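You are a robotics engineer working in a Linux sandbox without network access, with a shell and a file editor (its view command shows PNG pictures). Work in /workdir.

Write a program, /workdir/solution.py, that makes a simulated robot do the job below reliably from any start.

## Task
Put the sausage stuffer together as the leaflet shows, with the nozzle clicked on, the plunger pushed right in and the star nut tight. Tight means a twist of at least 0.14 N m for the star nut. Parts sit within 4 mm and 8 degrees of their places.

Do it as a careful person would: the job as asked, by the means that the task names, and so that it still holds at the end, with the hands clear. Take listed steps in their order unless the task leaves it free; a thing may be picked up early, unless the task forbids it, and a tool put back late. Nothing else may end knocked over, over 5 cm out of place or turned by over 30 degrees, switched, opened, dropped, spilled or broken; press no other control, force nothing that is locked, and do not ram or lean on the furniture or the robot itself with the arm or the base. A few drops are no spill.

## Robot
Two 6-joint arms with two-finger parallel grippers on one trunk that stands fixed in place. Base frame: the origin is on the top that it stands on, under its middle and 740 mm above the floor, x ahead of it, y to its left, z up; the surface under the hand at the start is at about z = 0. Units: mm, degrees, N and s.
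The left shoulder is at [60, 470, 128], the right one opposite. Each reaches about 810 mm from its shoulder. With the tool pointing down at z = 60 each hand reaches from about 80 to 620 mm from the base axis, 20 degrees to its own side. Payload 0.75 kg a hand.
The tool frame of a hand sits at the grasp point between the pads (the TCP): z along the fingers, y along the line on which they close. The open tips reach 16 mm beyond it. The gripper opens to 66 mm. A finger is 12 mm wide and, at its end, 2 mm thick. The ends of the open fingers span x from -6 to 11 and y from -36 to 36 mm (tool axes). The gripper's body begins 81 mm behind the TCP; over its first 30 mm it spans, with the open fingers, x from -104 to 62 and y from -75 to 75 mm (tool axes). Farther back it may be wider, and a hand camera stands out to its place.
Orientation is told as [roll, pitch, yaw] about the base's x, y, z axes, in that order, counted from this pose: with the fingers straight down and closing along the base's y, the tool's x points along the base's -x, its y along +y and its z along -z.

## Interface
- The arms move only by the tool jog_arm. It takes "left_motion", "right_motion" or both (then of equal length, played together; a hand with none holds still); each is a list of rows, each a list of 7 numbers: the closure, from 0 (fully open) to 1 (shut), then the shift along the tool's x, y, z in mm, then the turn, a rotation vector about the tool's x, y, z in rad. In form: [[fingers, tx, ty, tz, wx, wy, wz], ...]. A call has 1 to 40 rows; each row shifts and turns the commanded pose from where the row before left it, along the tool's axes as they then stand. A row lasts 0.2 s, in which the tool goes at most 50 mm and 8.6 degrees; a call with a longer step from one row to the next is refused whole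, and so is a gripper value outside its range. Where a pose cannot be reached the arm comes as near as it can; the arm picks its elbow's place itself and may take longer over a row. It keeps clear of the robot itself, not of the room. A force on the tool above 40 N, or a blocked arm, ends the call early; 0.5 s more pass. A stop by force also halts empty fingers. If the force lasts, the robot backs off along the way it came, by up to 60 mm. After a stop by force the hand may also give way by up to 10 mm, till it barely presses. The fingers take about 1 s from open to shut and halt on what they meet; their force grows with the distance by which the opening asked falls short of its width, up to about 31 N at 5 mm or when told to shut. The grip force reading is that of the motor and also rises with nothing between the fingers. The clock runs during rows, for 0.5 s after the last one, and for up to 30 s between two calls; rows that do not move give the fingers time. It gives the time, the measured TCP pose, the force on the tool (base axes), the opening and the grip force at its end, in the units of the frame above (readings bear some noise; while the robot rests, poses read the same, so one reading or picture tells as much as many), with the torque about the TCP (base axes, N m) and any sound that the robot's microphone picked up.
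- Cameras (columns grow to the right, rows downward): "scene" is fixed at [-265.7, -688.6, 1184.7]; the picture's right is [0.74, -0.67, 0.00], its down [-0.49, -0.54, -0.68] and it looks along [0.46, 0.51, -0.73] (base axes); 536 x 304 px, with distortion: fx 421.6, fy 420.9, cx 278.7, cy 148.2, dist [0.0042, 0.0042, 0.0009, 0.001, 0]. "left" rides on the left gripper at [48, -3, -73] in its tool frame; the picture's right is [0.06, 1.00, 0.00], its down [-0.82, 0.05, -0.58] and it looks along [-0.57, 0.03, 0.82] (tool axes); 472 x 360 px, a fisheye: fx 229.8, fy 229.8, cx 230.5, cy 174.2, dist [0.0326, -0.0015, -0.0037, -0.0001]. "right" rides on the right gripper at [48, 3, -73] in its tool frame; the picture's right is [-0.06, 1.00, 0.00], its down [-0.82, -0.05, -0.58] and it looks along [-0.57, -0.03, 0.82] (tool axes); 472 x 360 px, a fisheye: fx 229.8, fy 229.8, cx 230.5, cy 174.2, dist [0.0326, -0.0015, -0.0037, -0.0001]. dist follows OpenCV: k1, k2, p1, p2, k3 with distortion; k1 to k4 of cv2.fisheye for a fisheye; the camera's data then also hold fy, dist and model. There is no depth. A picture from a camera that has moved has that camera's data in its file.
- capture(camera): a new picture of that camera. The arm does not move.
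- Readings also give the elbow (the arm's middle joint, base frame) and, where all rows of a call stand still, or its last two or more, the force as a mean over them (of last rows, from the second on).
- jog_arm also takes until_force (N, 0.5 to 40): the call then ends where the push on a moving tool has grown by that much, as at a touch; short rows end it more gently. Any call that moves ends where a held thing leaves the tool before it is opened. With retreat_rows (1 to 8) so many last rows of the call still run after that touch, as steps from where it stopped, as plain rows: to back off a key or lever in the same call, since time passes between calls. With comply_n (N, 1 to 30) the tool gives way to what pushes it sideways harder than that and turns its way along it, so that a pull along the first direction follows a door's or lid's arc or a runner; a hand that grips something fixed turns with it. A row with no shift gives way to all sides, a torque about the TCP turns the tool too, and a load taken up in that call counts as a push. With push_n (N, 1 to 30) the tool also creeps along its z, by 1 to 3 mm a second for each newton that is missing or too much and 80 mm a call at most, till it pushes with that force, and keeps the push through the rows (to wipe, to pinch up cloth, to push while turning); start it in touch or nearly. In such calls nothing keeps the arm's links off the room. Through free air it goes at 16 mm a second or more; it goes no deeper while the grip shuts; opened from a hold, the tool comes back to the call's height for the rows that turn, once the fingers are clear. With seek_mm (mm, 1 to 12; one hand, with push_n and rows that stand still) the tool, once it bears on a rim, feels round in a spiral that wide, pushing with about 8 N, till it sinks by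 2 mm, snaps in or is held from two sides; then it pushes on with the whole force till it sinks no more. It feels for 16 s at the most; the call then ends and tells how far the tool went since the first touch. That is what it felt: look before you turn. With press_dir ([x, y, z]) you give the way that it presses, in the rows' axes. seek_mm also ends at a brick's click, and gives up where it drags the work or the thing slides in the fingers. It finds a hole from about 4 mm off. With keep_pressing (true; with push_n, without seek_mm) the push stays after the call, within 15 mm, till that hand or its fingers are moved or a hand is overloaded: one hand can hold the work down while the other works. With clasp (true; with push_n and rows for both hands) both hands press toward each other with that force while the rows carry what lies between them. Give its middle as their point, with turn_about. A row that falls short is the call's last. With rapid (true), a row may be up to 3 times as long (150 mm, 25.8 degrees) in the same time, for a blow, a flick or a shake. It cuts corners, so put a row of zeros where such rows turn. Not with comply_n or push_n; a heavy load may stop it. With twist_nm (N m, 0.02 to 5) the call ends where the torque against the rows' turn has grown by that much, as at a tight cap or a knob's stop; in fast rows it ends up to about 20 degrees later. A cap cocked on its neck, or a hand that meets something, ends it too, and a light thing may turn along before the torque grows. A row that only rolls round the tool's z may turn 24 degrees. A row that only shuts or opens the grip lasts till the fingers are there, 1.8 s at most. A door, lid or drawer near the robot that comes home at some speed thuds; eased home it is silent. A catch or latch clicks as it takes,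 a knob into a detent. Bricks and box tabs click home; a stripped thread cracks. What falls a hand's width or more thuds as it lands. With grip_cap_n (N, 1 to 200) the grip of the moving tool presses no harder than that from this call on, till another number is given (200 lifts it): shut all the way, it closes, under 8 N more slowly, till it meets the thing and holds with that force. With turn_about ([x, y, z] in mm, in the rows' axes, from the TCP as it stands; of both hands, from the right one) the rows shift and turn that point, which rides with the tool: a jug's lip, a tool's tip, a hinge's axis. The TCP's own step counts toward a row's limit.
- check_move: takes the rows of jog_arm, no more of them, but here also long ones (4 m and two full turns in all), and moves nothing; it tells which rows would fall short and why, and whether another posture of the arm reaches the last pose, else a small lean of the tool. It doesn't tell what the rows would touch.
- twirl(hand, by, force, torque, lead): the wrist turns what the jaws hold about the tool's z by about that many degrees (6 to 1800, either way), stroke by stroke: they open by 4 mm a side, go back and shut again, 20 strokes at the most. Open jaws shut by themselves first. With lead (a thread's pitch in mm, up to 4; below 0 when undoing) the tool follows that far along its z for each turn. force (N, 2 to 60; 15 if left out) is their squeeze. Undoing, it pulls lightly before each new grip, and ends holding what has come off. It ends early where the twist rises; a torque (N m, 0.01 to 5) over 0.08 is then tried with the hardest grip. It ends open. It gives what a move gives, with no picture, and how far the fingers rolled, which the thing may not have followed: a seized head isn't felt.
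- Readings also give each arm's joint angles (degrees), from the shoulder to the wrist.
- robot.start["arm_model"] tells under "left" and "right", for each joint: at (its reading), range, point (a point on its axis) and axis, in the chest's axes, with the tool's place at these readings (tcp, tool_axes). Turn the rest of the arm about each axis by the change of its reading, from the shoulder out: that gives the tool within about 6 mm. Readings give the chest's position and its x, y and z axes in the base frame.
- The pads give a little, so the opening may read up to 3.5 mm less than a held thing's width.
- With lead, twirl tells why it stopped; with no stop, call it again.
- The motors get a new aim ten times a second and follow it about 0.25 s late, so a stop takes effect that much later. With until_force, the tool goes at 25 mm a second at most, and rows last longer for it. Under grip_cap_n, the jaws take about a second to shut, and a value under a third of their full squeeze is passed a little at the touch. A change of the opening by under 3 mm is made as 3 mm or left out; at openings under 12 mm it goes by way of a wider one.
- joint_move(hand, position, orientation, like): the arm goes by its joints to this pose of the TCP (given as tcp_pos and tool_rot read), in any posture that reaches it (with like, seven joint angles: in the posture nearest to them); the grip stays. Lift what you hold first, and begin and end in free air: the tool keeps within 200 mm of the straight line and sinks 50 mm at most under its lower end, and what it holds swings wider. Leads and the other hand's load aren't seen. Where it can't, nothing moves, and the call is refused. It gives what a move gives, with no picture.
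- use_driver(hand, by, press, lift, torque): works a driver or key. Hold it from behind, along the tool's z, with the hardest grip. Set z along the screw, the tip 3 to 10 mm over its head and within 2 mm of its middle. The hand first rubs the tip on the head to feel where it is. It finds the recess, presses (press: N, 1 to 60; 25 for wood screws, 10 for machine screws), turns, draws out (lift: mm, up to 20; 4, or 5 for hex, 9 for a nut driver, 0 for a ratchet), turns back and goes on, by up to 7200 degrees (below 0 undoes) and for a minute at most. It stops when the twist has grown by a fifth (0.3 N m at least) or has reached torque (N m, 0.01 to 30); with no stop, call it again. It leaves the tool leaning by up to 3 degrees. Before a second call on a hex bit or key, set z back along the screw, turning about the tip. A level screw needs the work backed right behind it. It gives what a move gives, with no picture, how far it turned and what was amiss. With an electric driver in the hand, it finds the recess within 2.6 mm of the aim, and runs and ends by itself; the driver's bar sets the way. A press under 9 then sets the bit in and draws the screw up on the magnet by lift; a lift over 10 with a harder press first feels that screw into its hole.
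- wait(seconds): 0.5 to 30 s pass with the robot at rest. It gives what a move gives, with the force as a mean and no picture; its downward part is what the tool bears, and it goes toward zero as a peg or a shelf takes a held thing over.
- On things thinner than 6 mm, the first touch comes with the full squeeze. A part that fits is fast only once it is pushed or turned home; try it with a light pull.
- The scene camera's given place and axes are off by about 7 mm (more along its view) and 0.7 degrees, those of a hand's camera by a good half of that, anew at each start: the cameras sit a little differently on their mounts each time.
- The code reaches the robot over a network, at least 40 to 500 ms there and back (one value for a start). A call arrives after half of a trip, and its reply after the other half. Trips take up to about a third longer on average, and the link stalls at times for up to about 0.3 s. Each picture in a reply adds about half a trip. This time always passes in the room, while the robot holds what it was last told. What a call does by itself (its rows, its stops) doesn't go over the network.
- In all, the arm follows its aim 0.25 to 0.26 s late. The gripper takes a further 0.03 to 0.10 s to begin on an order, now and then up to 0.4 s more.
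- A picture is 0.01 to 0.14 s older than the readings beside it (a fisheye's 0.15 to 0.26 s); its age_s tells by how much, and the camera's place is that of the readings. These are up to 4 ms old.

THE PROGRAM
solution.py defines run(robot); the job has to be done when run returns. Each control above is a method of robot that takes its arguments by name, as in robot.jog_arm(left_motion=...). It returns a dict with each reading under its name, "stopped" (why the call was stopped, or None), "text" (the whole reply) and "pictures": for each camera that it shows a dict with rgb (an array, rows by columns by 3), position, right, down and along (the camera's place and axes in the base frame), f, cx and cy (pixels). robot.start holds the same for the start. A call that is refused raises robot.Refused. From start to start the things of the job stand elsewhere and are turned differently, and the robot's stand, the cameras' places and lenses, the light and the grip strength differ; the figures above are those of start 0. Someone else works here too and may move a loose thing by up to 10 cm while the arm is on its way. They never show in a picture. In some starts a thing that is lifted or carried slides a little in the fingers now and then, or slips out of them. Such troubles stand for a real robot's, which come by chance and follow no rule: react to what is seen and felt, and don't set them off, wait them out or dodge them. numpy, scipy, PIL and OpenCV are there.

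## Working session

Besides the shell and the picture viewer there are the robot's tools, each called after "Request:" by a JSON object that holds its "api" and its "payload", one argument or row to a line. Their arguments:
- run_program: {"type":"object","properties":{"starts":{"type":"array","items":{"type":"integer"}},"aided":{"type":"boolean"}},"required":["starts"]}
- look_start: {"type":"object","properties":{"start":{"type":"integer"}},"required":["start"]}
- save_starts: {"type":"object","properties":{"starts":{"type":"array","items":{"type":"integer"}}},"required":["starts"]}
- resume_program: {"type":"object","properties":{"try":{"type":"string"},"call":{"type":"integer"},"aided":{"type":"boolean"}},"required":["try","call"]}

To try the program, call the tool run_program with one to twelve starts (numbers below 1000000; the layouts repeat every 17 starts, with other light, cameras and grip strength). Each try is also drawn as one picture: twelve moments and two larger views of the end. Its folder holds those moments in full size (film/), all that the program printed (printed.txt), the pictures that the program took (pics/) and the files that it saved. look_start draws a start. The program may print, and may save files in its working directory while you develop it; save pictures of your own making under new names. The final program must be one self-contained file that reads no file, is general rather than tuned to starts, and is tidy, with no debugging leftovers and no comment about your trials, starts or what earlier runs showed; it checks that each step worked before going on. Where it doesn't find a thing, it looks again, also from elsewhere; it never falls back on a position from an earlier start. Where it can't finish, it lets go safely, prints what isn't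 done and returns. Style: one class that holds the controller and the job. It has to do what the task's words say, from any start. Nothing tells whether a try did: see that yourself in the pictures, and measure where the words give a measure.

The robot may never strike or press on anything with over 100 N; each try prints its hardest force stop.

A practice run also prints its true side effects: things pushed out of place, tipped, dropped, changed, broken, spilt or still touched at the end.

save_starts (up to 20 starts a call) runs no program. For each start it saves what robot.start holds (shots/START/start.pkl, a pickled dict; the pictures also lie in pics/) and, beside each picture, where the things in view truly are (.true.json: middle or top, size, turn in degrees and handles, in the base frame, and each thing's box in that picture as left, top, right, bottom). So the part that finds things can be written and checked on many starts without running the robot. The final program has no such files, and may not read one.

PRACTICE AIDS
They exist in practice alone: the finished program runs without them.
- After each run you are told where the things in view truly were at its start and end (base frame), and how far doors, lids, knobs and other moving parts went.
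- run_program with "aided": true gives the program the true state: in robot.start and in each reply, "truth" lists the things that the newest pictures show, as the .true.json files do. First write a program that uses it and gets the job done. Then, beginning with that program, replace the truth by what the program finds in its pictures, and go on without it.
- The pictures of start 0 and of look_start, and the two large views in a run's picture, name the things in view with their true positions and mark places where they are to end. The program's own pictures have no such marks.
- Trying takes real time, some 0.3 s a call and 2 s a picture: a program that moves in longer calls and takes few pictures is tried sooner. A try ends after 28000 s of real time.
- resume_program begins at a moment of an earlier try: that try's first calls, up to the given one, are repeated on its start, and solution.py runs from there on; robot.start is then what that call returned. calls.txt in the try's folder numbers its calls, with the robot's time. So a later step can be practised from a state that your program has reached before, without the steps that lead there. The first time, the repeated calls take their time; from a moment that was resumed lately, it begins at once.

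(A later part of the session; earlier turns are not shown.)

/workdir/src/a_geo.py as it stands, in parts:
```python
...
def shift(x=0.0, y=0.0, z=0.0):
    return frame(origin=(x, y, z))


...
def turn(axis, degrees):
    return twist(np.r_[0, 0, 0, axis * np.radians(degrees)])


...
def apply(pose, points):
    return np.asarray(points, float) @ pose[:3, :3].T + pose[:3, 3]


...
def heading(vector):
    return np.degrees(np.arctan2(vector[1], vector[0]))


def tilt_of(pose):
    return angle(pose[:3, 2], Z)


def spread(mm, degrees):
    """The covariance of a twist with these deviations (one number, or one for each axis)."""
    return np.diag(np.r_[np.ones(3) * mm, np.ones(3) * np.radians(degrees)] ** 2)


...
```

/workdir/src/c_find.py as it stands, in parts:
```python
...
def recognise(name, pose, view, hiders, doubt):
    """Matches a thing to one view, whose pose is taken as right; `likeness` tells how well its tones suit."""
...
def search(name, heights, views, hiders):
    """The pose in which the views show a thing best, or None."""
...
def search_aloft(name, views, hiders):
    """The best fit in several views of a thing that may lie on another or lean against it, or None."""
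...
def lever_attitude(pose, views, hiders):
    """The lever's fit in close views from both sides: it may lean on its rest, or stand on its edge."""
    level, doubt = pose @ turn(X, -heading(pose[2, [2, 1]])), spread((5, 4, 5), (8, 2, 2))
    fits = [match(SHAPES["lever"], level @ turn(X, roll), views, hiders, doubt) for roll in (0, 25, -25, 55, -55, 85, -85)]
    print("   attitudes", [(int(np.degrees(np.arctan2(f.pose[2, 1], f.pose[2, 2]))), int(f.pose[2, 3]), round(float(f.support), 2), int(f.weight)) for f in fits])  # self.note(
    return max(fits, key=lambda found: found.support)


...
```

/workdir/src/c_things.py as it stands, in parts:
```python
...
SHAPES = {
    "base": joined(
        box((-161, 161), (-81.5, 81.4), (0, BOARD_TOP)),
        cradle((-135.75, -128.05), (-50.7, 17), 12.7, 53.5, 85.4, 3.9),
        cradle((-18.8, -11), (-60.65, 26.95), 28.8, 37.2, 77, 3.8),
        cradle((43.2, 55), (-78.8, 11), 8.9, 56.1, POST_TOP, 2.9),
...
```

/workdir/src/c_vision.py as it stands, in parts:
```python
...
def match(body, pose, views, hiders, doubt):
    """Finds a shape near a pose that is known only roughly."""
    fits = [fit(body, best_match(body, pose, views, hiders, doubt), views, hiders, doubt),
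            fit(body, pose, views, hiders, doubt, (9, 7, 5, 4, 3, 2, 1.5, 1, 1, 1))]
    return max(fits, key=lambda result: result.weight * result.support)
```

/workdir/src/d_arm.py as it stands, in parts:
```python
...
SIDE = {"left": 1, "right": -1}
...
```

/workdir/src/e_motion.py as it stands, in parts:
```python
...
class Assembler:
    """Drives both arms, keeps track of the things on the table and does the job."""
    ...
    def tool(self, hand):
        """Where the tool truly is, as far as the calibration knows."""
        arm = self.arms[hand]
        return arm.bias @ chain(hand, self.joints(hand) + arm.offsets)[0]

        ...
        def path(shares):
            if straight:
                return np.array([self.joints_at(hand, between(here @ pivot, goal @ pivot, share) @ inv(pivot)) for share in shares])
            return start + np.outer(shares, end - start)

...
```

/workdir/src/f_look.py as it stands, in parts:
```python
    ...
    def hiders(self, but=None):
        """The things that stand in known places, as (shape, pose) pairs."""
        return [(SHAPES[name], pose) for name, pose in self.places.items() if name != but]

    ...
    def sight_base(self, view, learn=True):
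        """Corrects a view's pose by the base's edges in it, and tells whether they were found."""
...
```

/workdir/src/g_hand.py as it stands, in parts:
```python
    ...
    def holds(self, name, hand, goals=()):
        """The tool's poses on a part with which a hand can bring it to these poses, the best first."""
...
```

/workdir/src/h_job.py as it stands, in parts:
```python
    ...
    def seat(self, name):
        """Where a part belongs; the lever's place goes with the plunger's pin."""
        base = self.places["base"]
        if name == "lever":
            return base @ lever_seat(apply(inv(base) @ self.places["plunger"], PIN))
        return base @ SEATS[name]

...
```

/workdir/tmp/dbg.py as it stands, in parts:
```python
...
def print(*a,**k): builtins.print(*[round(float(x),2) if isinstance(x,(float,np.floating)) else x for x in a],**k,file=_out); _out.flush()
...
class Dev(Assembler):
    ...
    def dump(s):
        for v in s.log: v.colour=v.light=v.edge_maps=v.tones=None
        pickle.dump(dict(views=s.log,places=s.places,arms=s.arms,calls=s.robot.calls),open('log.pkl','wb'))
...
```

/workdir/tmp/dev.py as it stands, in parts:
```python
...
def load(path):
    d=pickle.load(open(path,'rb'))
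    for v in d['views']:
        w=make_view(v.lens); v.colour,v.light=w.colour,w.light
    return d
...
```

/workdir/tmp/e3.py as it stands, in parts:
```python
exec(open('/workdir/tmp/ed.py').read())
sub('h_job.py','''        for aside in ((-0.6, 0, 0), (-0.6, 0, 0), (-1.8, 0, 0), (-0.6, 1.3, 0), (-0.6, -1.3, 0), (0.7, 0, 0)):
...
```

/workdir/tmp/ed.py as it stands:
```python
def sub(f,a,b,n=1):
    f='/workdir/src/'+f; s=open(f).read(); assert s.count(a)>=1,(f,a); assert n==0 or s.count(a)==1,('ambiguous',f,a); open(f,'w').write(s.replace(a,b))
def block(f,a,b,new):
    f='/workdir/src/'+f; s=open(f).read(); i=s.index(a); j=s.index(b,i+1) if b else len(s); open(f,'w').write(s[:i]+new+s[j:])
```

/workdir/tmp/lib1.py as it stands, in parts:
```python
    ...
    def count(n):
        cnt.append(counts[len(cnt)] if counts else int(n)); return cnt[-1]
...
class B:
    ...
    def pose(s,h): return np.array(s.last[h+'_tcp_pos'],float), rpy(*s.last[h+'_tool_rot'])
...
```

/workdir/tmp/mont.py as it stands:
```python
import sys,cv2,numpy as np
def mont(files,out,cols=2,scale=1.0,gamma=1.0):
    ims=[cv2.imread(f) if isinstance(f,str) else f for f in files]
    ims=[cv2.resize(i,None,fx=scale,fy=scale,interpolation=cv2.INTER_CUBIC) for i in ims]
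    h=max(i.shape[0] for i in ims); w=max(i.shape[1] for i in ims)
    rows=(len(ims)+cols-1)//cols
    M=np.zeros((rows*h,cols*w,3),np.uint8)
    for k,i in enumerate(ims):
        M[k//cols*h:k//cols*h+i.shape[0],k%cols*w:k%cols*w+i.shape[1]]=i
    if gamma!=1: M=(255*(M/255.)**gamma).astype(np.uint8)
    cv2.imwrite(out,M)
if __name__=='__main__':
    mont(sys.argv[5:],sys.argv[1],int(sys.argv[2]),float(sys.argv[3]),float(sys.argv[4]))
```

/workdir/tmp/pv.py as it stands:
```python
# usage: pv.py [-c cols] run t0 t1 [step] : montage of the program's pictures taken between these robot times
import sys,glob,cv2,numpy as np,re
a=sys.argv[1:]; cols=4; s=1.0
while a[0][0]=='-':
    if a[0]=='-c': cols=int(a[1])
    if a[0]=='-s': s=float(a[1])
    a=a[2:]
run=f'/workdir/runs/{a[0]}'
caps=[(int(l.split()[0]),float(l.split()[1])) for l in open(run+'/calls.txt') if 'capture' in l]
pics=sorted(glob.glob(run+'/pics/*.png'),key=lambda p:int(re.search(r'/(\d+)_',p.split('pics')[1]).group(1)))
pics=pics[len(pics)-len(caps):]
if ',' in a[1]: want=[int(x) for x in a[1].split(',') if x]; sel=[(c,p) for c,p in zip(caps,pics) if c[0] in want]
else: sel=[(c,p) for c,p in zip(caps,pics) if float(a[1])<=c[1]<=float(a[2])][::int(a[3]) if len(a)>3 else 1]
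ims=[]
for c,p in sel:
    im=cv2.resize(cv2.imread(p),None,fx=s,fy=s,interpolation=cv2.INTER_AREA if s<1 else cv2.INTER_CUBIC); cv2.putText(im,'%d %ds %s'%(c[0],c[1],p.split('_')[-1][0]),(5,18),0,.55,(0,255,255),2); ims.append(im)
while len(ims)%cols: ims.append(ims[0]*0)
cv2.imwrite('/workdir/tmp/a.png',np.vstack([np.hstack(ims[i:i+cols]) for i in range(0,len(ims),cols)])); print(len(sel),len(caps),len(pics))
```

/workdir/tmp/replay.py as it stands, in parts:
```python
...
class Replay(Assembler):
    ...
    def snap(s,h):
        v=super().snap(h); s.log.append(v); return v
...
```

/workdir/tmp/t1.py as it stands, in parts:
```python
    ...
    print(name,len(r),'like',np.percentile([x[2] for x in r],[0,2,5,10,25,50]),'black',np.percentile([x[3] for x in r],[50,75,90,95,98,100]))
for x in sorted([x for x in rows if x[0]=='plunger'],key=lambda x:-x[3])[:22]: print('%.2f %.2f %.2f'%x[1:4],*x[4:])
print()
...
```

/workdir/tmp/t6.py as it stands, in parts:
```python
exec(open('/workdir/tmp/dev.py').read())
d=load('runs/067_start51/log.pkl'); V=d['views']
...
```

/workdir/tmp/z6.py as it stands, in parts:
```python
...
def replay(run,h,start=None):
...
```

View /workdir/tmp/a.png

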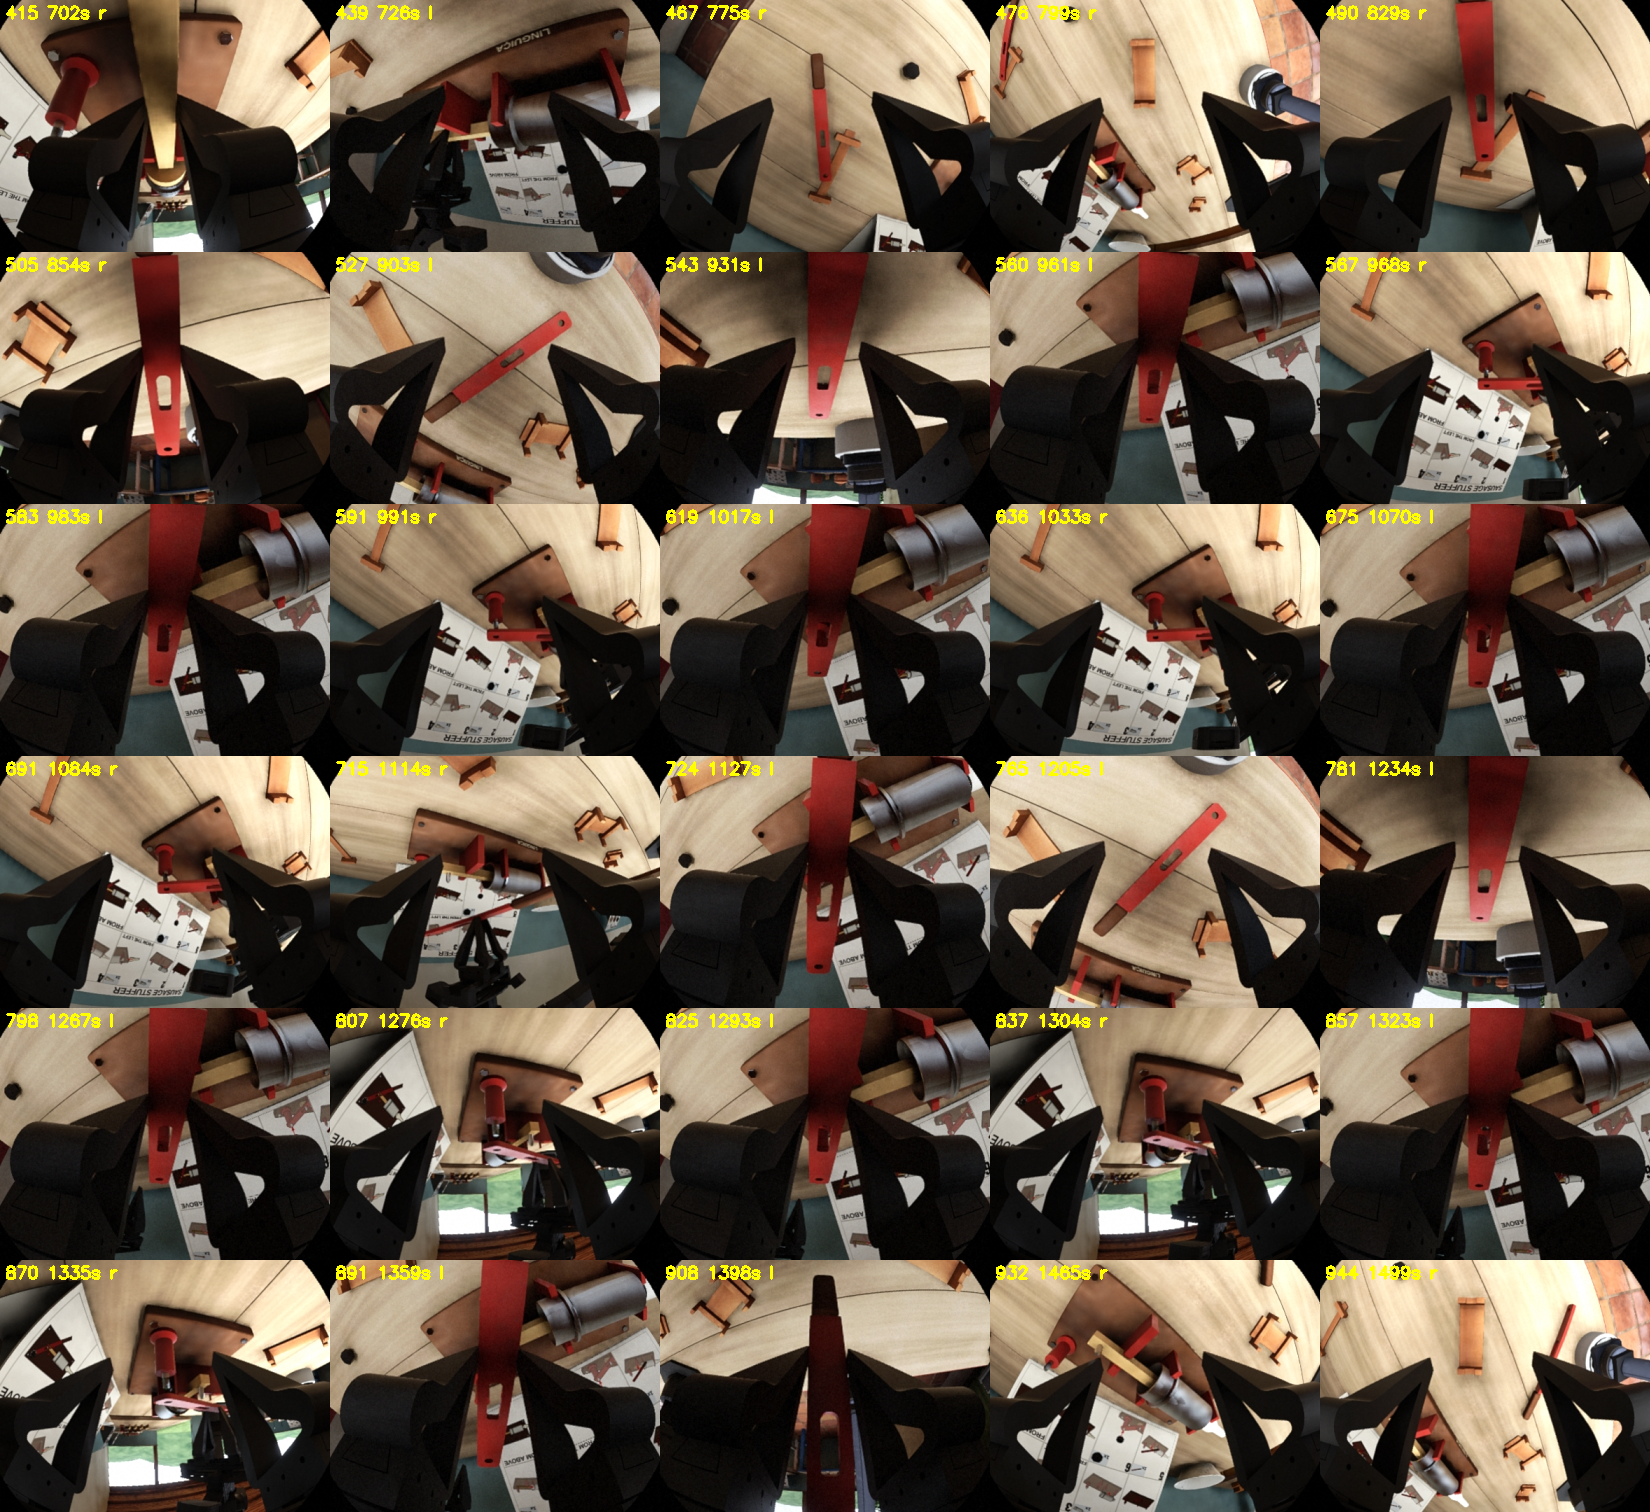

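```bash
cd /workdir; grep -v "stops so far\|base#\|bias" runs/078_start127/dbg.txt | cut -c1-330 | tail -75
```

```text
590s [65] aim 0 20 330.0
590s [65] route left [20]
595s [68] lever [354.6 -70.1  18.8] 109.76 0.64
595s [68] nut [520.9 368.    4.1] 6.43 0.71
MARK survey call 68 t=595
595s [68] route left [20]
604s [69] aim 0 20 308.19
604s [69] route right [20]
610s [72] aim 0 10 294.42
610s [72] route right [20]
  located#21 s0.64 w74 l0.79 [353.7 -62.4  17.5] ypr 109.0 -1.7 28.9 lever
617s [75] aim -30 40 307.22
617s [75] route right [20]
  located#22 s0.64 w94 l0.78 [350.  -58.   -0.8] ypr -68.7 1.4 18.0 lever
625s [78] aim 0 20 265.2
625s [78] route right [20]
634s [81] aim 0 40 279.57
634s [81] route right [20]
640s [84] aim 0 40 261.8
640s [84] route right [20]
   aloft [357.5 -62.1   8.8] 0.76 357.96 0.87
  aloft#23,24,25 s0.76 w357 l0.87 [357.5 -62.1   8.8] ypr 110.4 -0.6 -88.3 lever
647s [87] aim 0 40 223.09
647s [87] route right [20]
669s [90] aim 0 40 205.22
669s [90] route right [20]
   attitudes [(2, 10, 0.58, 233), (20, 10, 0.58, 230), (-18, 9, 0.58, 229), (90, 11, 0.86, 333), (-88, 8, 0.64, 241), (90, 11, 0.86, 332), (-89, 11, 0.86, 334)]
676s [93] options [('right', 0, [-15, -10, -5, 0, 5]), ('right', 180, [-10, -5, 0, 5]), ('right', 0, [-25, -20, -15, -10, -5, 0, 5]), ('right', 180, [-15, -10, -5, 0, 5]), ('right', 0, [-25, -20, -15, -10, -5, 0, 5]), ('right', 180, [-15, -10, -5, 0, 5])]
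676s [93] roll right 0 [-25, -20, -15, -10, -5, 0, 5]
676s [93] aim 0 30 398.02
676s [93] route right [20]
686s [96] rolling 5 [-40, -35, -30, -25, -20, -15, -10, -5, 0, 5, 10, 15, 20, 25, 30, 35, 40] [ 364.5 -295.7   21.7]
689s [97] route right [20]
  spot#29 s0.95 w113 l0.98 [354.5 -63.8  12.6] ypr 110.4 1.0 -89.0 lever
  spot#30 s0.93 w127 l1.00 [354.2 -63.6  13.3] ypr 110.5 1.3 -88.7 lever
  spot#31 s0.96 w133 l1.00 [353.7 -62.8  12.8] ypr 110.5 0.8 -89.1 lever
716s [122] shut 5.4 32.7 [ 1.1  0.4 -0.8 -0.6  0.6 -0.3]
717s [123] route right [-52, 18]
729s [128]   sink [-0.5 -0.6 -2.7] 0.48 [-0.9, -1.5, -1.3]
729s [129]   sink [-1.2 -1.4 -5.4] 0.53 [-0.1, 0.4, 0.3]
730s [130]   sink [-1.8 -2.5 -8.3] 0.49 [-0.3, 0.2, 0.2]
731s [131]   sink [ -2.6  -3.2 -11.4] 0.48 [0.3, -0.5, 0.3]
732s [132]   sink [ -2.1  -3.9 -12.3] 0.78 [-0.9, 1.3, 3.8]
740s [137] aim 0 10 312.37
740s [137] route right [20]
  located#32 s0.95 w159 l0.84 [ 362.5 -310.     4.7] ypr -151.1 1.9 5.3 lever
745s [140] aim 0 40 210.98
745s [140] route right [20]
752s [143] aim 0 40 207.13
752s [143] route right [20]
   attitudes [(0, 5, 0.85, 339), (0, 5, 0.85, 339), (0, 5, 0.85, 339), (50, -3, 0.61, 238), (-39, 6, 0.53, 207), (66, 0, 0.58, 228), (-118, -3, 0.54, 211)]
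Setback TRUTH [('stuffer lever', [353.0, -311.0, 6.0], -152.0, 1), ('lever rest', [480.0, -191.0, 8.0], -179.0, 0), ('nozzle rest', [405.0, 483.0, 13.0], -61.0, 0), ('barrel rest', [223.0, 272.0, 15.0], -77.0, 0), ('plunger rest', [291.0, -49.0, 14.0], -77.0, 0)]
Setback while lever: the place of the lever is out of reach
769s [153] aim 0 10 320.69
769s [153] route right [20]
  located#35 s0.95 w156 l0.84 [ 362.3 -309.9    4.9] ypr -151.1 2.0 5.5 lever
774s [156] aim 0 40 217.8
774s [156] route right [20]
782s [159] aim 0 40 194.15
782s [159] route right [20]
   attitudes [(0, 5, 0.84, 332), (0, 5, 0.84, 332), (0, 5, 0.77, 310), (54, 1, 0.58, 225), (-39, 0, 0.61, 230), (76, 7, 0.51, 199), (-126, -2, 0.51, 198)]
Setback TRUTH [('stuffer lever', [353.0, -311.0, 6.0], -152.0, 1), ('lever rest', [480.0, -191.0, 8.0], -179.0, 0), ('nozzle rest', [405.0, 483.0, 13.0], -61.0, 0), ('barrel rest', [223.0, 272.0, 15.0], -77.0, 0), ('plunger rest', [291.0, -49.0, 14.0], -77.0, 0)]
Setback while lever: the place of the lever is out of reach
800s [169] aim 0 10 289.84
800s [169] route right [20]
  located#38 s0.94 w164 l0.84 [ 362.1 -309.6    3.7] ypr -151.0 0.8 5.2 lever
804s [172] aim 0 40 220.69
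804s [172] route right [20]
812s [175] aim 0 40 225.43
812s [175] route right [20]
   attitudes [(0, 5, 0.86, 334), (0, 5, 0.86, 334), (0, 5, 0.86, 334), (53, 0, 0.6, 224), (-54, -3, 0.56, 201), (54, -3, 0.61, 230), (-127, -2, 0.57, 211)]
Setback TRUTH [('stuffer lever', [353.0, -311.0, 6.0], -152.0, 1), ('lever rest', [480.0, -191.0, 8.0], -179.0, 0), ('nozzle rest', [405.0, 483.0, 13.0], -61.0, 0), ('barrel rest', [223.0, 272.0, 15.0], -77.0, 0), ('plunger rest', [291.0, -49.0, 14.0], -77.0, 0)]
Setback while lever: the place of the lever is out of reach
Setback RESULT False
cpu 64.58 rss MB 393.38
```

```bash
cd /workdir; cat > tmp/t_lh.py <<'E'
exec(open('/workdir/tmp/dev.py').read())
import re
rows=[]
for f in sorted(glob.glob('/workdir/runs/0[4-7]*/log.pkl')):
    d=os.path.dirname(f)
    try: txt=open(d+'/dbg.txt').read()
    except: continue
    if 'MARK leverheld' not in txt: continue
    try: st=pickle.load(open(d+'/state_leverheld.pkl','rb'))
    except Exception as e: continue
    a=Assembler.__new__(Assembler); vars(a).update(st)
    hand=[h for h,m in a.arms.items() if m.load=='lever']
    goals=[shift(z=h)@a.seat('lever') for h in (0,50)]
    c={h:min([o.cost for o in a.holds('lever',h,goals)] or [99]) for h in SIDE}
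    seg=txt[txt.index('MARK leverheld'):]; seg=seg[:seg.index('MARK fit_lever')] if 'MARK fit_lever' in seg else seg
    rows.append((hand[0] if hand else '-',c['right'],c['left'],len(re.findall(r'\] on ',seg)),seg.count('Setback'),os.path.basename(d),a.places['base'][:2,3].round(-1)))
for r in sorted(rows,key=lambda r:r[1]): print(r[0],'%.2f %.2f'%r[1:3],*r[3:])
E
python3 tmp/t_lh.py | awk '{print}' | cut -c1-80 | tail -90
```

```text
right 0.00 4.23 33 9 048_start49 [330. -60.]
right 0.00 4.35 1 2 052_start49 [330. -60.]
right 0.00 4.42 1 0 062_start49 [340. -60.]
right 0.00 4.47 3 0 063_start49 [340. -60.]
right 0.00 4.68 1 0 072_start32 [340. -60.]
right 0.00 4.46 1 0 073_start32 [340. -60.]
right 0.00 4.58 1 0 074_start32 [340. -60.]
right 0.05 2.16 1 0 073_start47 [390.  -0.]
right 0.05 2.17 1 0 074_start47 [390.  -0.]
right 0.05 2.15 2 0 072_start47 [390.  -0.]
right 0.31 0.35 2 2 052_start55 [340.  50.]
right 0.32 0.36 1 2 068_start55 [340.  50.]
right 0.33 0.34 2 0 072_start38 [340.  50.]
right 0.33 0.34 1 0 054_start72 [340.  40.]
right 0.34 0.35 1 0 060_start89 [340.  50.]
right 0.34 0.34 1 0 046_start55 [340.  50.]
right 0.37 0.33 1 2 048_start55 [340.  50.]
right 0.37 0.33 1 0 064_start55 [340.  50.]
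left 3.52 1.45 1 0 046_start54 [430.  40.]
left 3.59 1.46 1 0 054_start71 [430.  40.]
left 3.86 1.44 2 2 067_start54 [430.  40.]
left 5.21 1.57 0 6 051_start62 [440.  40.]
left 5.24 1.58 2 2 052_start62 [440.  40.]
left 5.75 1.53 1 2 068_start51 [440.  40.]
left 6.31 1.54 1 0 072_start102 [440.  40.]
left 6.31 1.54 1 0 073_start102 [440.  40.]
left 6.37 1.52 1 0 062_start51 [440.  40.]
left 6.74 1.54 1 0 060_start85 [440.  40.]
left 6.77 1.53 4 0 074_start102 [440.  40.]
left 6.82 1.41 2 2 068_start57 [430.  50.]
left 7.19 1.40 2 2 048_start57 [430.  50.]
left 8.01 1.44 1 0 073_start31 [440.  50.]
left 9.76 1.56 1 0 054_start69 [440.  50.]
left 10.11 1.55 1 4 067_start52 [440.  50.]
left 10.20 1.54 1 0 046_start52 [440.  50.]
left 11.45 1.41 1 0 074_start31 [440.  50.]
left 11.54 1.54 1 0 062_start52 [440.  50.]
left 11.78 1.53 1 2 052_start52 [440.  50.]
left 11.79 1.54 1 0 063_start52 [440.  50.]
left 11.89 1.53 2 2 048_start52 [440.  50.]
left 99.00 1.53 2 1 046_start60 [440.  50.]
left 99.00 0.05 1 2 048_start58 [440. 150.]
left 99.00 1.52 1 2 048_start60 [440.  50.]
left 99.00 0.03 1 0 051_start63 [430. 150.]
left 99.00 1.53 1 2 052_start60 [440.  50.]
left 99.00 0.03 2 2 052_start63 [430. 150.]
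left 99.00 0.12 1 0 054_start73 [390. 100.]
left 99.00 0.05 1 0 054_start75 [440. 150.]
left 99.00 0.08 6 1 060_start87 [440. 140.]
left 99.00 0.06 1 0 062_start58 [440. 140.]
left 99.00 0.07 1 0 063_start50 [440. 140.]
left 99.00 0.09 5 1 064_start53 [440. 140.]
left 99.00 0.12 1 0 064_start56 [390. 100.]
left 99.00 0.05 1 0 064_start58 [440. 140.]
left 99.00 0.03 1 0 066_start97 [430. 150.]
left 99.00 0.09 1 2 067_start53 [440. 140.]
left 99.00 1.40 3 0 072_start31 [440.  50.]
left 99.00 0.07 1 0 072_start33 [440. 140.]
left 99.00 0.12 2 0 072_start39 [390. 100.]
left 99.00 0.05 1 0 072_start41 [440. 140.]
left 99.00 0.12 1 0 073_start39 [390. 100.]
left 99.00 0.06 1 0 073_start41 [440. 140.]
left 99.00 0.12 1 0 074_start39 [390. 100.]
left 99.00 0.05 1 0 074_start41 [440. 140.]
```

```bash
cd /workdir; for r in 074_start102 060_start87 064_start53 072_start31; do echo "== $r"; sed -n '/MARK leverheld/,/MARK fit_lever/p' runs/$r/dbg.txt | grep -E "\] (over|wig|on|down) |Setback" | cut -c1-90 | awk '{ $1=""; $2=""; printf "%s;", $0; if ($3=="on" || $0 ~ / on /) printf "\n"}' | cut -c1-420 | head -12; echo; done
```

```text
== 074_start102
  over [ 0.2 -0.8 11.3];  over [-0.5 -1.1 5.3];  over [ 0.9 -1.1 5.9];  over [0.2 0.4 4. ];  wig 0 [-0.2 0.9 -6.7];  wig 2.5 [-0.2 0.9 -6.7];  wig -2.5 [-0.2 0.9 -6.7];  on [-1.2 -0.2 -1.2];
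  over [1.5 0.1 9.8];  over [-0.9 -2.9 7.1];  over [-0.1 -0.2 4.5];  wig 0 [-1. 1.5 3.3];  wig 2.5 [14. 17.9 -9.6];  wig -2.5 [14. 17.9 -9.6];  on [13.6 17.7 -9.2];
  over [-0.2 -0.3 10.2];  over [ 0.2 -0.4 5.7];  wig 0 [-1. -0. -4.3];  wig 2.5 [14.7 14.5 -7.7];  wig -2.5 [14.7 14.5 -7.7];  on [14.8 13.2 -4.7];
  over [ 0.3 0.6 10.1];  over [0. 0.3 4.6];  wig 0 [ 0.2 1. -13.9];  wig 2.5 [ 0.2 1. -13.9];  wig -2.5 [ 0.2 1. -13.9];  on [ 0.8 0.6 -13.3];
  down [-1. 0.3 1.1 -0.9 -0.4 0.4] [-2.0, 2.1, 2.7];

== 060_start87
  over [ 0.5 -0.3 10.5];  over [0.8 2.3 2.3];  over [-0.1 -0.3 4.5];  wig 0 [-0.3 0.7 -8.1];  wig 2.5 [-0.3 0.7 -8.1];  wig -2.5 [-0.3 0.7 -8.1];  wig 0 [-0.3 0.7 -8.1];  on [-0.3 0.4 -1.2];
  over [ 0.6 -0.5 9.4];  over [-0.1 -0. 4.6];  wig 0 [-0.2 0.1 -6.9];  wig 2.5 [-0.2 0.1 -6.9];  wig -2.5 [-0.2 0.1 -6.9];  wig 0 [-0.2 0.1 -6.9];  on [-0.2 -0.2 -2.6];
  over [ 0. -0.2 9.6];  over [-0.3 0. 3.7];  wig 0 [-2.5 4.1 -9.9];  wig 2.5 [-2.5 4.1 -9.9];  wig -2.5 [-2.5 4.1 -9.9];  wig 0 [-2.5 4.1 -9.9];  on [-2.1 2.9 -0.5];
  over [ 0.4 -0.2 11.3];  over [ 0.5 -0.1 2.9];  wig 0 [-0.8 3.2 -4.8];  wig 2.5 [11.7 17.3 -6.8];  wig -2.5 [11.7 17.3 -6.8];  wig 0 [11.7 17.3 -6.8];  on [11.8 17.1 -2.1];
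  over [-0.6 0.3 8.4];  over [-0.4 0.1 3.9];  wig 0 [ -2.7 0.6 -10.9];  wig 2.5 [ -2.7 0.6 -10.9];  wig -2.5 [ -2.7 0.6 -10.9];  wig 0 [ -2.7 0.6 -10.9];  putting the lever on: the lever has swung in the fingers;  over [1.9 0.7 9.9];  over [0. 0.1 3.9];  wig 0 [-0.5 0.8 -6.9];  wig 2.5 [-0.5 0.8 -6.9];  wig -2.5 [-0.5 0.8 -6.9];  wig 0 [-0.5 0.8 -6.9];  on [-0.2 0.6 -1.1];
  over [-0.4 -1.1 9.8];  over [-0.3 0.1 4.1];  wig 0 [-0. 1. -6.9];  wig 2.5 [-0. 1. -6.9];  wig -2.5 [-0. 1. -6.9];  wig 0 [-0. 1. -6.9];  on [-0. 0.5 -3.5];
  down [ 0. -2.1 2.1 -0.9 2. -0.4] [-1.1, 2.8, 2.9];

== 064_start53
  over [-0.4 0.8 10.4];  over [-0.8 -0.5 3.7];  over [1.1 0.2 3.8];  over [-0.2 -0.1 2.8];  wig 0 [-1.2 2. -6.9];  wig 2.5 [-1.2 2. -6.9];  wig -2.5 [-1.2 2. -6.9];  on [-1.9 1. -0.5];
  over [ 1.2 0.1 10.9];  over [-0.3 -0.2 3.1];  wig 0 [-1.5 0.4 -7.5];  wig 2.5 [-1.5 0.4 -7.5];  wig -2.5 [-1.5 0.4 -7.5];  on [-1.1 -0.2 -1. ];
  over [ 0.8 0.1 10.1];  over [-0.7 0.3 1.7];  over [-0.3 0.1 4.1];  wig 0 [-2. 1.8 -9.2];  wig 2.5 [-2. 1.8 -9.2];  wig -2.5 [-2. 1.8 -9.2];  on [-1.6 1. -0.7];
  over [-0.6 -0. 8.1];  over [-0.2 -0.3 4.2];  wig 0 [ 1. 0.2 -9.4];  wig 2.5 [ 1. 0.2 -9.4];  wig -2.5 [ 1. 0.2 -9.4];  on [ 0.8 0. -9. ];
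  putting the lever on: the lever has swung in the fingers;  over [ 0. -1.4 9.7];  over [-1.8 0.6 2. ];  over [ 0.7 -0.4 3.8];  over [-0.9 0.9 0.7];  wig 0 [-1.1 1. -7.2];  wig 2.5 [-1.1 1. -7.2];  wig -2.5 [-1.1 1. -7.2];  on [-0.4 0.5 -3.7];
  down [-0.2 1.7 1.4 -0. 0.6 0.3] [-4.0, 6.4, 0.6];

== 072_start31
  over [ 0.5 -0.6 10.8];  over [-0.1 0.9 4.4];  over [0.3 0.3 3.3];  wig 0 [ 0. 1.9 -6.8];  wig 2.5 [ 0. 1.9 -6.8];  wig -2.5 [ 0. 1.9 -6.8];  on [ 0.2 1.7 -0.3];
  over [ 0.8 -0.7 9. ];  over [0.4 0.1 4.2];  wig 0 [ 0.8 1.1 -0.4];  wig 2.5 [15.8 16.1 -8.8];  wig -2.5 [15.8 16.1 -8.8];  on [15.6 15.7 -8.6];
  over [-0.8 -0.1 10.9];  over [0.1 0.4 4.8];  wig 0 [ 0.3 0.4 -6.2];  wig 2.5 [ 2.5 2.7 -10.1];  wig -2.5 [ 2.5 2.7 -10.1];  on [ 1.7 0.7 -6. ];
  down [-1.4 0.1 0.8 -3.5 0.5 0.5] [0.7, -3.7, 8.2];
```

```bash
cd /workdir; cat > tmp/t127.py <<'E'
exec(open('/workdir/tmp/replay.py').read())
run='077_start127'
a=Replay(run,'078_start127'); allp=list(a.pics)
st=pickle.load(open('/workdir/runs/078_start127/state_survey.pkl','rb'))
for k in('arms','sightings','doubt','places'): setattr(a,k,st[k])
caps=[int(l.split()[0]) for l in open(f'/workdir/runs/{run}/calls.txt') if 'capture' in l]
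P=dict(zip(caps,allp[len(allp)-len(caps):]))
def view(c,sight=True):
    a.pics=[P[c]]; h=P[c].split('_')[-1][:-4]; v=a.snap(h)
    if sight: a.sight_base(v,learn=False)
    return v
a.wary=True
for att,sp in (((377,380),384),((517,520),524),((618,621),625),((732,735),739),((773,776),780)):
    a.places['lever']=shift(355,-63,10)@turn(Z,110)
    vs=[view(c) for c in att]
    f=lever_attitude(a.places['lever'],vs,a.hiders('lever')); print(att,'s%.2f w%d'%(f.support,f.weight),f.pose[:3,3],heading(f.pose[:,0]),tilt_of(f.pose))
    v=view(sp,False); hid=a.hiders('lever')
    g=recognise('lever',f.pose,v,hid,spread((6,5,5),(3,2,3))); r=search('lever',[g.pose[2,3]],[v],hid)
    print('   spot s%.2f w%d l%.2f'%(g.support,g.weight,g.likeness),g.pose[:3,3],tilt_of(g.pose),'low %.1f'%apply(g.pose,SHAPES['lever'].skin)[:,2].min(),r and (r.support,r.pose[:3,3]), 'tool',a.tool(v.hand)[:3,3])
E
python3 tmp/t127.py 2>&1 | tail -20; python3 tmp/pv.py -c 5 -s 0.7 077_start127 384,524,531,536,556,625,739,780,
```

```text
   attitudes [(42, 13, 0.64, 245), (22, 10, 0.61, 239), (-23, 15, 0.62, 243), (39, 8, 0.65, 249), (-73, 11, 0.57, 220), (90, 11, 0.87, 336), (-89, 11, 0.87, 338)]
(377, 380) s0.87 w338 [357.35 -61.83  11.51] 110.88252122970734 89.43900715077143
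   spot s0.78 w184 l0.82 [356.65 -61.46   9.83] 90.45485987865719 low -3.0 None tool [ 383.28 -110.7    97.03]
   attitudes [(24, 14, 0.63, 217), (41, 13, 0.65, 225), (-21, 15, 0.63, 218), (39, 8, 0.65, 217), (-89, 10, 0.69, 230), (90, 11, 0.89, 302), (-89, 11, 0.9, 303)]
(517, 520) s0.90 w303 [356.9  -61.6   11.76] 111.0893501343641 89.52112253695293
   spot s0.79 w178 l0.82 [356.7  -61.99  10.1 ] 90.50433752340575 low -2.5 None tool [ 390.72 -126.28   96.86]
   attitudes [(4, 10, 0.57, 233), (23, 12, 0.58, 245), (3, 11, 0.56, 236), (53, 13, 0.56, 226), (-57, 15, 0.49, 206), (90, 13, 0.86, 360), (-89, 13, 0.86, 363)]
(618, 621) s0.86 w363 [363.09 -62.5   13.57] 110.26841496583295 89.45223617095867
   spot s0.83 w156 l0.81 [361.5  -62.13  11.2 ] 88.43399151365605 low -1.9 (np.float64(0.6140004743186118), array([376.79, -99.55,   7.09])) tool [365.06 -99.69 100.05]
   attitudes [(9, 10, 0.54, 232), (28, 13, 0.53, 206), (-29, 12, 0.55, 215), (48, 11, 0.44, 193), (-57, 13, 0.53, 225), (90, 14, 0.85, 379), (-89, 14, 0.86, 382)]
(732, 735) s0.86 w382 [363.18 -62.78  14.14] 110.28147439117969 89.53845969316718
   spot s0.69 w152 l0.88 [361.91 -63.06  13.45] 84.73604642411769 low -3.9 None tool [375.4  -85.16  98.52]
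   attitudes [(4, 10, 0.58, 250), (24, 14, 0.53, 238), (-29, 12, 0.55, 214), (51, 18, 0.54, 193), (-56, 17, 0.55, 200), (90, 13, 0.85, 384), (-89, 13, 0.86, 387)]
(773, 776) s0.86 w387 [363.3  -62.36  13.51] 110.06247767133105 89.79819028917203
   spot s0.87 w123 l0.88 [362.56 -63.21  13.57] 86.19194945973767 low -3.6 None tool [376.81 -85.1   98.97]
8 193 193
```

View /workdir/tmp/a.png

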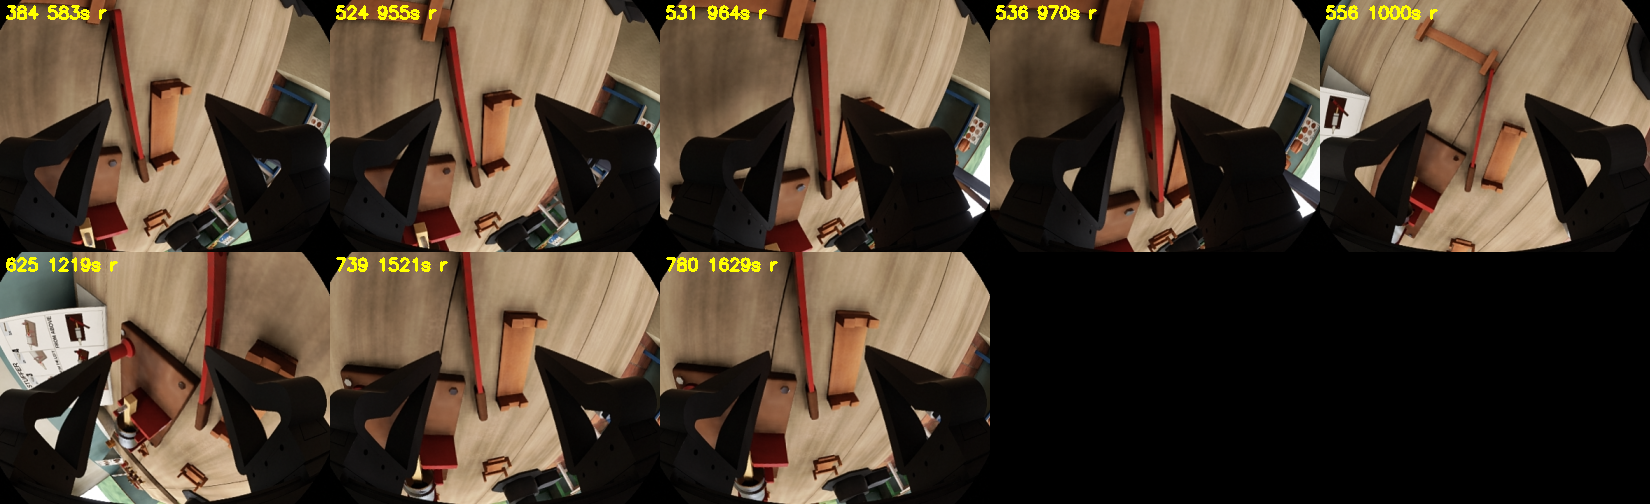

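```bash
cd /workdir; grep -n -A8 "def lever_attitude" src/c_find.py; cat > tmp/t127b.py <<'E'
exec(open('/workdir/tmp/t127.py').read().split('a.wary=True')[0])
import io,contextlib
a.wary=True
def quiet(f,*k):
    with contextlib.redirect_stdout(io.StringIO()): return f(*k)
def show(f): return 's%.2f w%d l%.2f %s yaw %.0f tilt %.0f'%(f.support,f.weight,getattr(f,'likeness',0),f.pose[:3,3].round(),heading(f.pose[:,0]),tilt_of(f.pose)) if f else None
seqs=[(365,(368,371,374),(377,380)),(405,(408,411,414),(417,420)),(441,(444,447,450),(453,456)),(468,(471,474,477),(480,483)),(505,(508,511,514),(517,520)),(562,(565,568,571),(574,577)),(606,(609,612,615),(618,621)),(647,(650,653,656),(659,662)),(683,(686,689,692),(695,698)),(720,(723,726,729),(732,735)),(761,(764,767,770),(773,776)),(802,(805,808,811),(814,817))]
def job(seq):
    lo,al,att=seq
    a.places.pop('lever',None); hid=a.hiders()
    f=search('lever',(6,18),[view(lo)],hid); out=['%d loc %s'%(lo,show(f))]
    g=search_aloft('lever',[view(c) for c in al],hid); out.append('    aloft %s'%show(g))
    p=(g or f)
    if p:
        vs=[view(c) for c in att]; pickle.dump((p.pose,),open('/workdir/tmp/p%d.pkl'%lo,'wb'))
        out.append('    att %s'%show(quiet(lever_attitude,p.pose,vs,hid)))
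    return '\n'.join(out)
import multiprocessing as mp
cv2.setNumThreads(1)
with mp.get_context('fork').Pool(os.cpu_count()) as pool:
    for r in pool.imap(job,seqs): print(r,flush=True)
E
nproc; time OMP_NUM_THREADS=1 OPENBLAS_NUM_THREADS=1 python3 tmp/t127b.py 2>&1 | grep -v "   aloft \[" | tail -50
```

```text
169:def lever_attitude(pose, views, hiders):
170-    """The lever's fit in close views from both sides: it may lean on its rest, or stand on its edge."""
171-    level, doubt = pose @ turn(X, -heading(pose[2, [2, 1]])), spread((5, 4, 5), (8, 2, 2))
172-    fits = [match(SHAPES["lever"], level @ turn(X, roll), views, hiders, doubt) for roll in (0, 25, -25, 55, -55, 85, -85)]
173-    print("   attitudes", [(int(np.degrees(np.arctan2(f.pose[2, 1], f.pose[2, 2]))), int(f.pose[2, 3]), round(float(f.support), 2), int(f.weight)) for f in fits])  # self.note(
174-    return max(fits, key=lambda found: found.support)
175-
176-
177-def nut_attitude(pose, views, hiders):
2
365 loc s0.72 w95 l0.92 [373. -52. -11.] yaw -71 tilt 23
    aloft s0.64 w281 l0.89 [364. -79.  14.] yaw -69 tilt 95
    att s0.66 w263 l0.00 [363. -78.  12.] yaw -69 tilt 90
405 loc s0.64 w92 l0.81 [348. -57.  -1.] yaw -70 tilt 11
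    aloft None
    att s0.68 w267 l0.00 [357. -61.  11.] yaw -69 tilt 89
441 loc s0.70 w105 l0.86 [364. -60.   3.] yaw 113 tilt 11
    aloft None
    att s0.86 w350 l0.00 [357. -62.  12.] yaw 111 tilt 90
468 loc s0.66 w85 l0.98 [367. -56.  -1.] yaw -70 tilt 5
    aloft s0.78 w346 l0.89 [358. -63.  11.] yaw 110 tilt 89
    att s0.87 w392 l0.00 [357. -63.  12.] yaw 111 tilt 90
505 loc s0.73 w94 l0.89 [363. -58.   4.] yaw 111 tilt 5
    aloft None
    att s0.90 w303 l0.00 [357. -62.  12.] yaw 111 tilt 90
562 loc s0.62 w92 l0.83 [363. -63.  15.] yaw 111 tilt 16
    aloft None
    att s0.85 w368 l0.00 [364. -63.  13.] yaw 110 tilt 89
606 loc s0.66 w98 l0.87 [374. -36. -11.] yaw -71 tilt 33
    aloft s0.67 w283 l0.88 [361. -58.  14.] yaw -71 tilt 93
    att s0.65 w263 l0.00 [363. -62.  14.] yaw -70 tilt 89
647 loc s0.75 w92 l0.87 [372. -34.  -8.] yaw -69 tilt 25
    aloft s0.71 w332 l0.63 [368. -62.  15.] yaw 110 tilt 64
    att s0.87 w355 l0.00 [364. -62.  13.] yaw 110 tilt 90
683 loc s0.68 w85 l0.88 [379. -75.   2.] yaw 112 tilt 17
    aloft s0.70 w255 l0.92 [363. -61.  13.] yaw -70 tilt 90
    att s0.71 w247 l0.00 [363. -61.  13.] yaw -70 tilt 90
720 loc s0.64 w86 l0.77 [358. -51.   8.] yaw -68 tilt 19
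    aloft s0.72 w328 l0.91 [374. -92.  14.] yaw 110 tilt 88
    att s0.69 w324 l0.00 [371. -84.  15.] yaw 110 tilt 90
761 loc s0.63 w89 l0.74 [362. -53.  14.] yaw -68 tilt 28
    aloft None
    att s0.64 w272 l0.00 [363. -61.  14.] yaw -70 tilt 89
802 loc s0.61 w99 l0.81 [357. -63.   1.] yaw 109 tilt 6
    aloft s0.77 w338 l0.86 [363. -60.  12.] yaw 110 tilt 89
    att s0.87 w375 l0.00 [364. -61.  12.] yaw 110 tilt 90
real	2m57.425s
user	5m39.864s
sys	0m3.045s
```

```bash
cd /workdir; python3 - <<'E'
exec(open('tmp/ed.py').read())
sub('c_find.py','''for roll in (0, 25, -25, 55, -55, 85, -85)]
''','''for roll in (0, 25, -25, 55, -55, 85, -85)]
    best = max(fits, key=lambda found: found.support)
    if best.support < 0.78:    # on its edge, its ends look much alike
        fits += [match(SHAPES["lever"], best.pose @ shift(along) @ turn(Z, yaw), views, hiders, doubt)
                 for along in (-20, 0, 20) for yaw in (0, 180)]
''')
E
cat > tmp/t127c.py <<'E'
exec(open('/workdir/tmp/t127b.py').read().split('def job')[0])
def job(seq):
    lo,al,att=seq
    a.places.pop('lever',None); hid=a.hiders()
    pose,=pickle.load(open('/workdir/tmp/p%d.pkl'%lo,'rb'))
    return '%d att %s'%(lo,show(quiet(lever_attitude,pose,[view(c) for c in att],hid)))
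import multiprocessing as mp
cv2.setNumThreads(1)
with mp.get_context('fork').Pool(2) as pool:
    for r in pool.imap(job,[s for s in seqs if s[0] in (365,405,606,683,720,761)]): print(r,flush=True)
E
time OMP_NUM_THREADS=1 OPENBLAS_NUM_THREADS=1 python3 tmp/t127c.py 2>&1 | tail; grep -h "attitudes" runs/07[234]*/dbg.txt | python3 -c "
import sys,ast
print(sorted(max(x[2] for x in ast.literal_eval(l.split('attitudes')[1].strip())) for l in sys.stdin))"
```

```text
365 att s0.87 w335 l0.00 [357. -62.  11.] yaw 111 tilt 90
405 att s0.86 w362 l0.00 [357. -62.  11.] yaw 111 tilt 90
606 att s0.86 w363 l0.00 [363. -63.  14.] yaw 110 tilt 89
683 att s0.86 w323 l0.00 [364. -62.  13.] yaw 110 tilt 90
720 att s0.86 w382 l0.00 [363. -63.  14.] yaw 110 tilt 90
761 att s0.85 w384 l0.00 [363. -62.  14.] yaw 110 tilt 90
[0.63, 0.69, 0.7, 0.7, 0.71, 0.72, 0.72, 0.72, 0.72, 0.72, 0.73, 0.73, 0.74, 0.74, 0.74, 0.74, 0.74, 0.74, 0.75, 0.76, 0.76, 0.76, 0.77, 0.77, 0.77, 0.78, 0.78, 0.79, 0.79, 0.79, 0.81, 0.81, 0.81, 0.81, 0.82, 0.82, 0.82, 0.83, 0.84, 0.85, 0.87]
real	0m16.753s
user	0m30.213s
sys	0m1.157s
```

```bash
cd /workdir; grep -c . runs/076_start117/calls.txt; python3 tmp/pv.py -c 6 -s 0.6 076_start117 700 1500 2
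```

```text
1239
42 222 222
```

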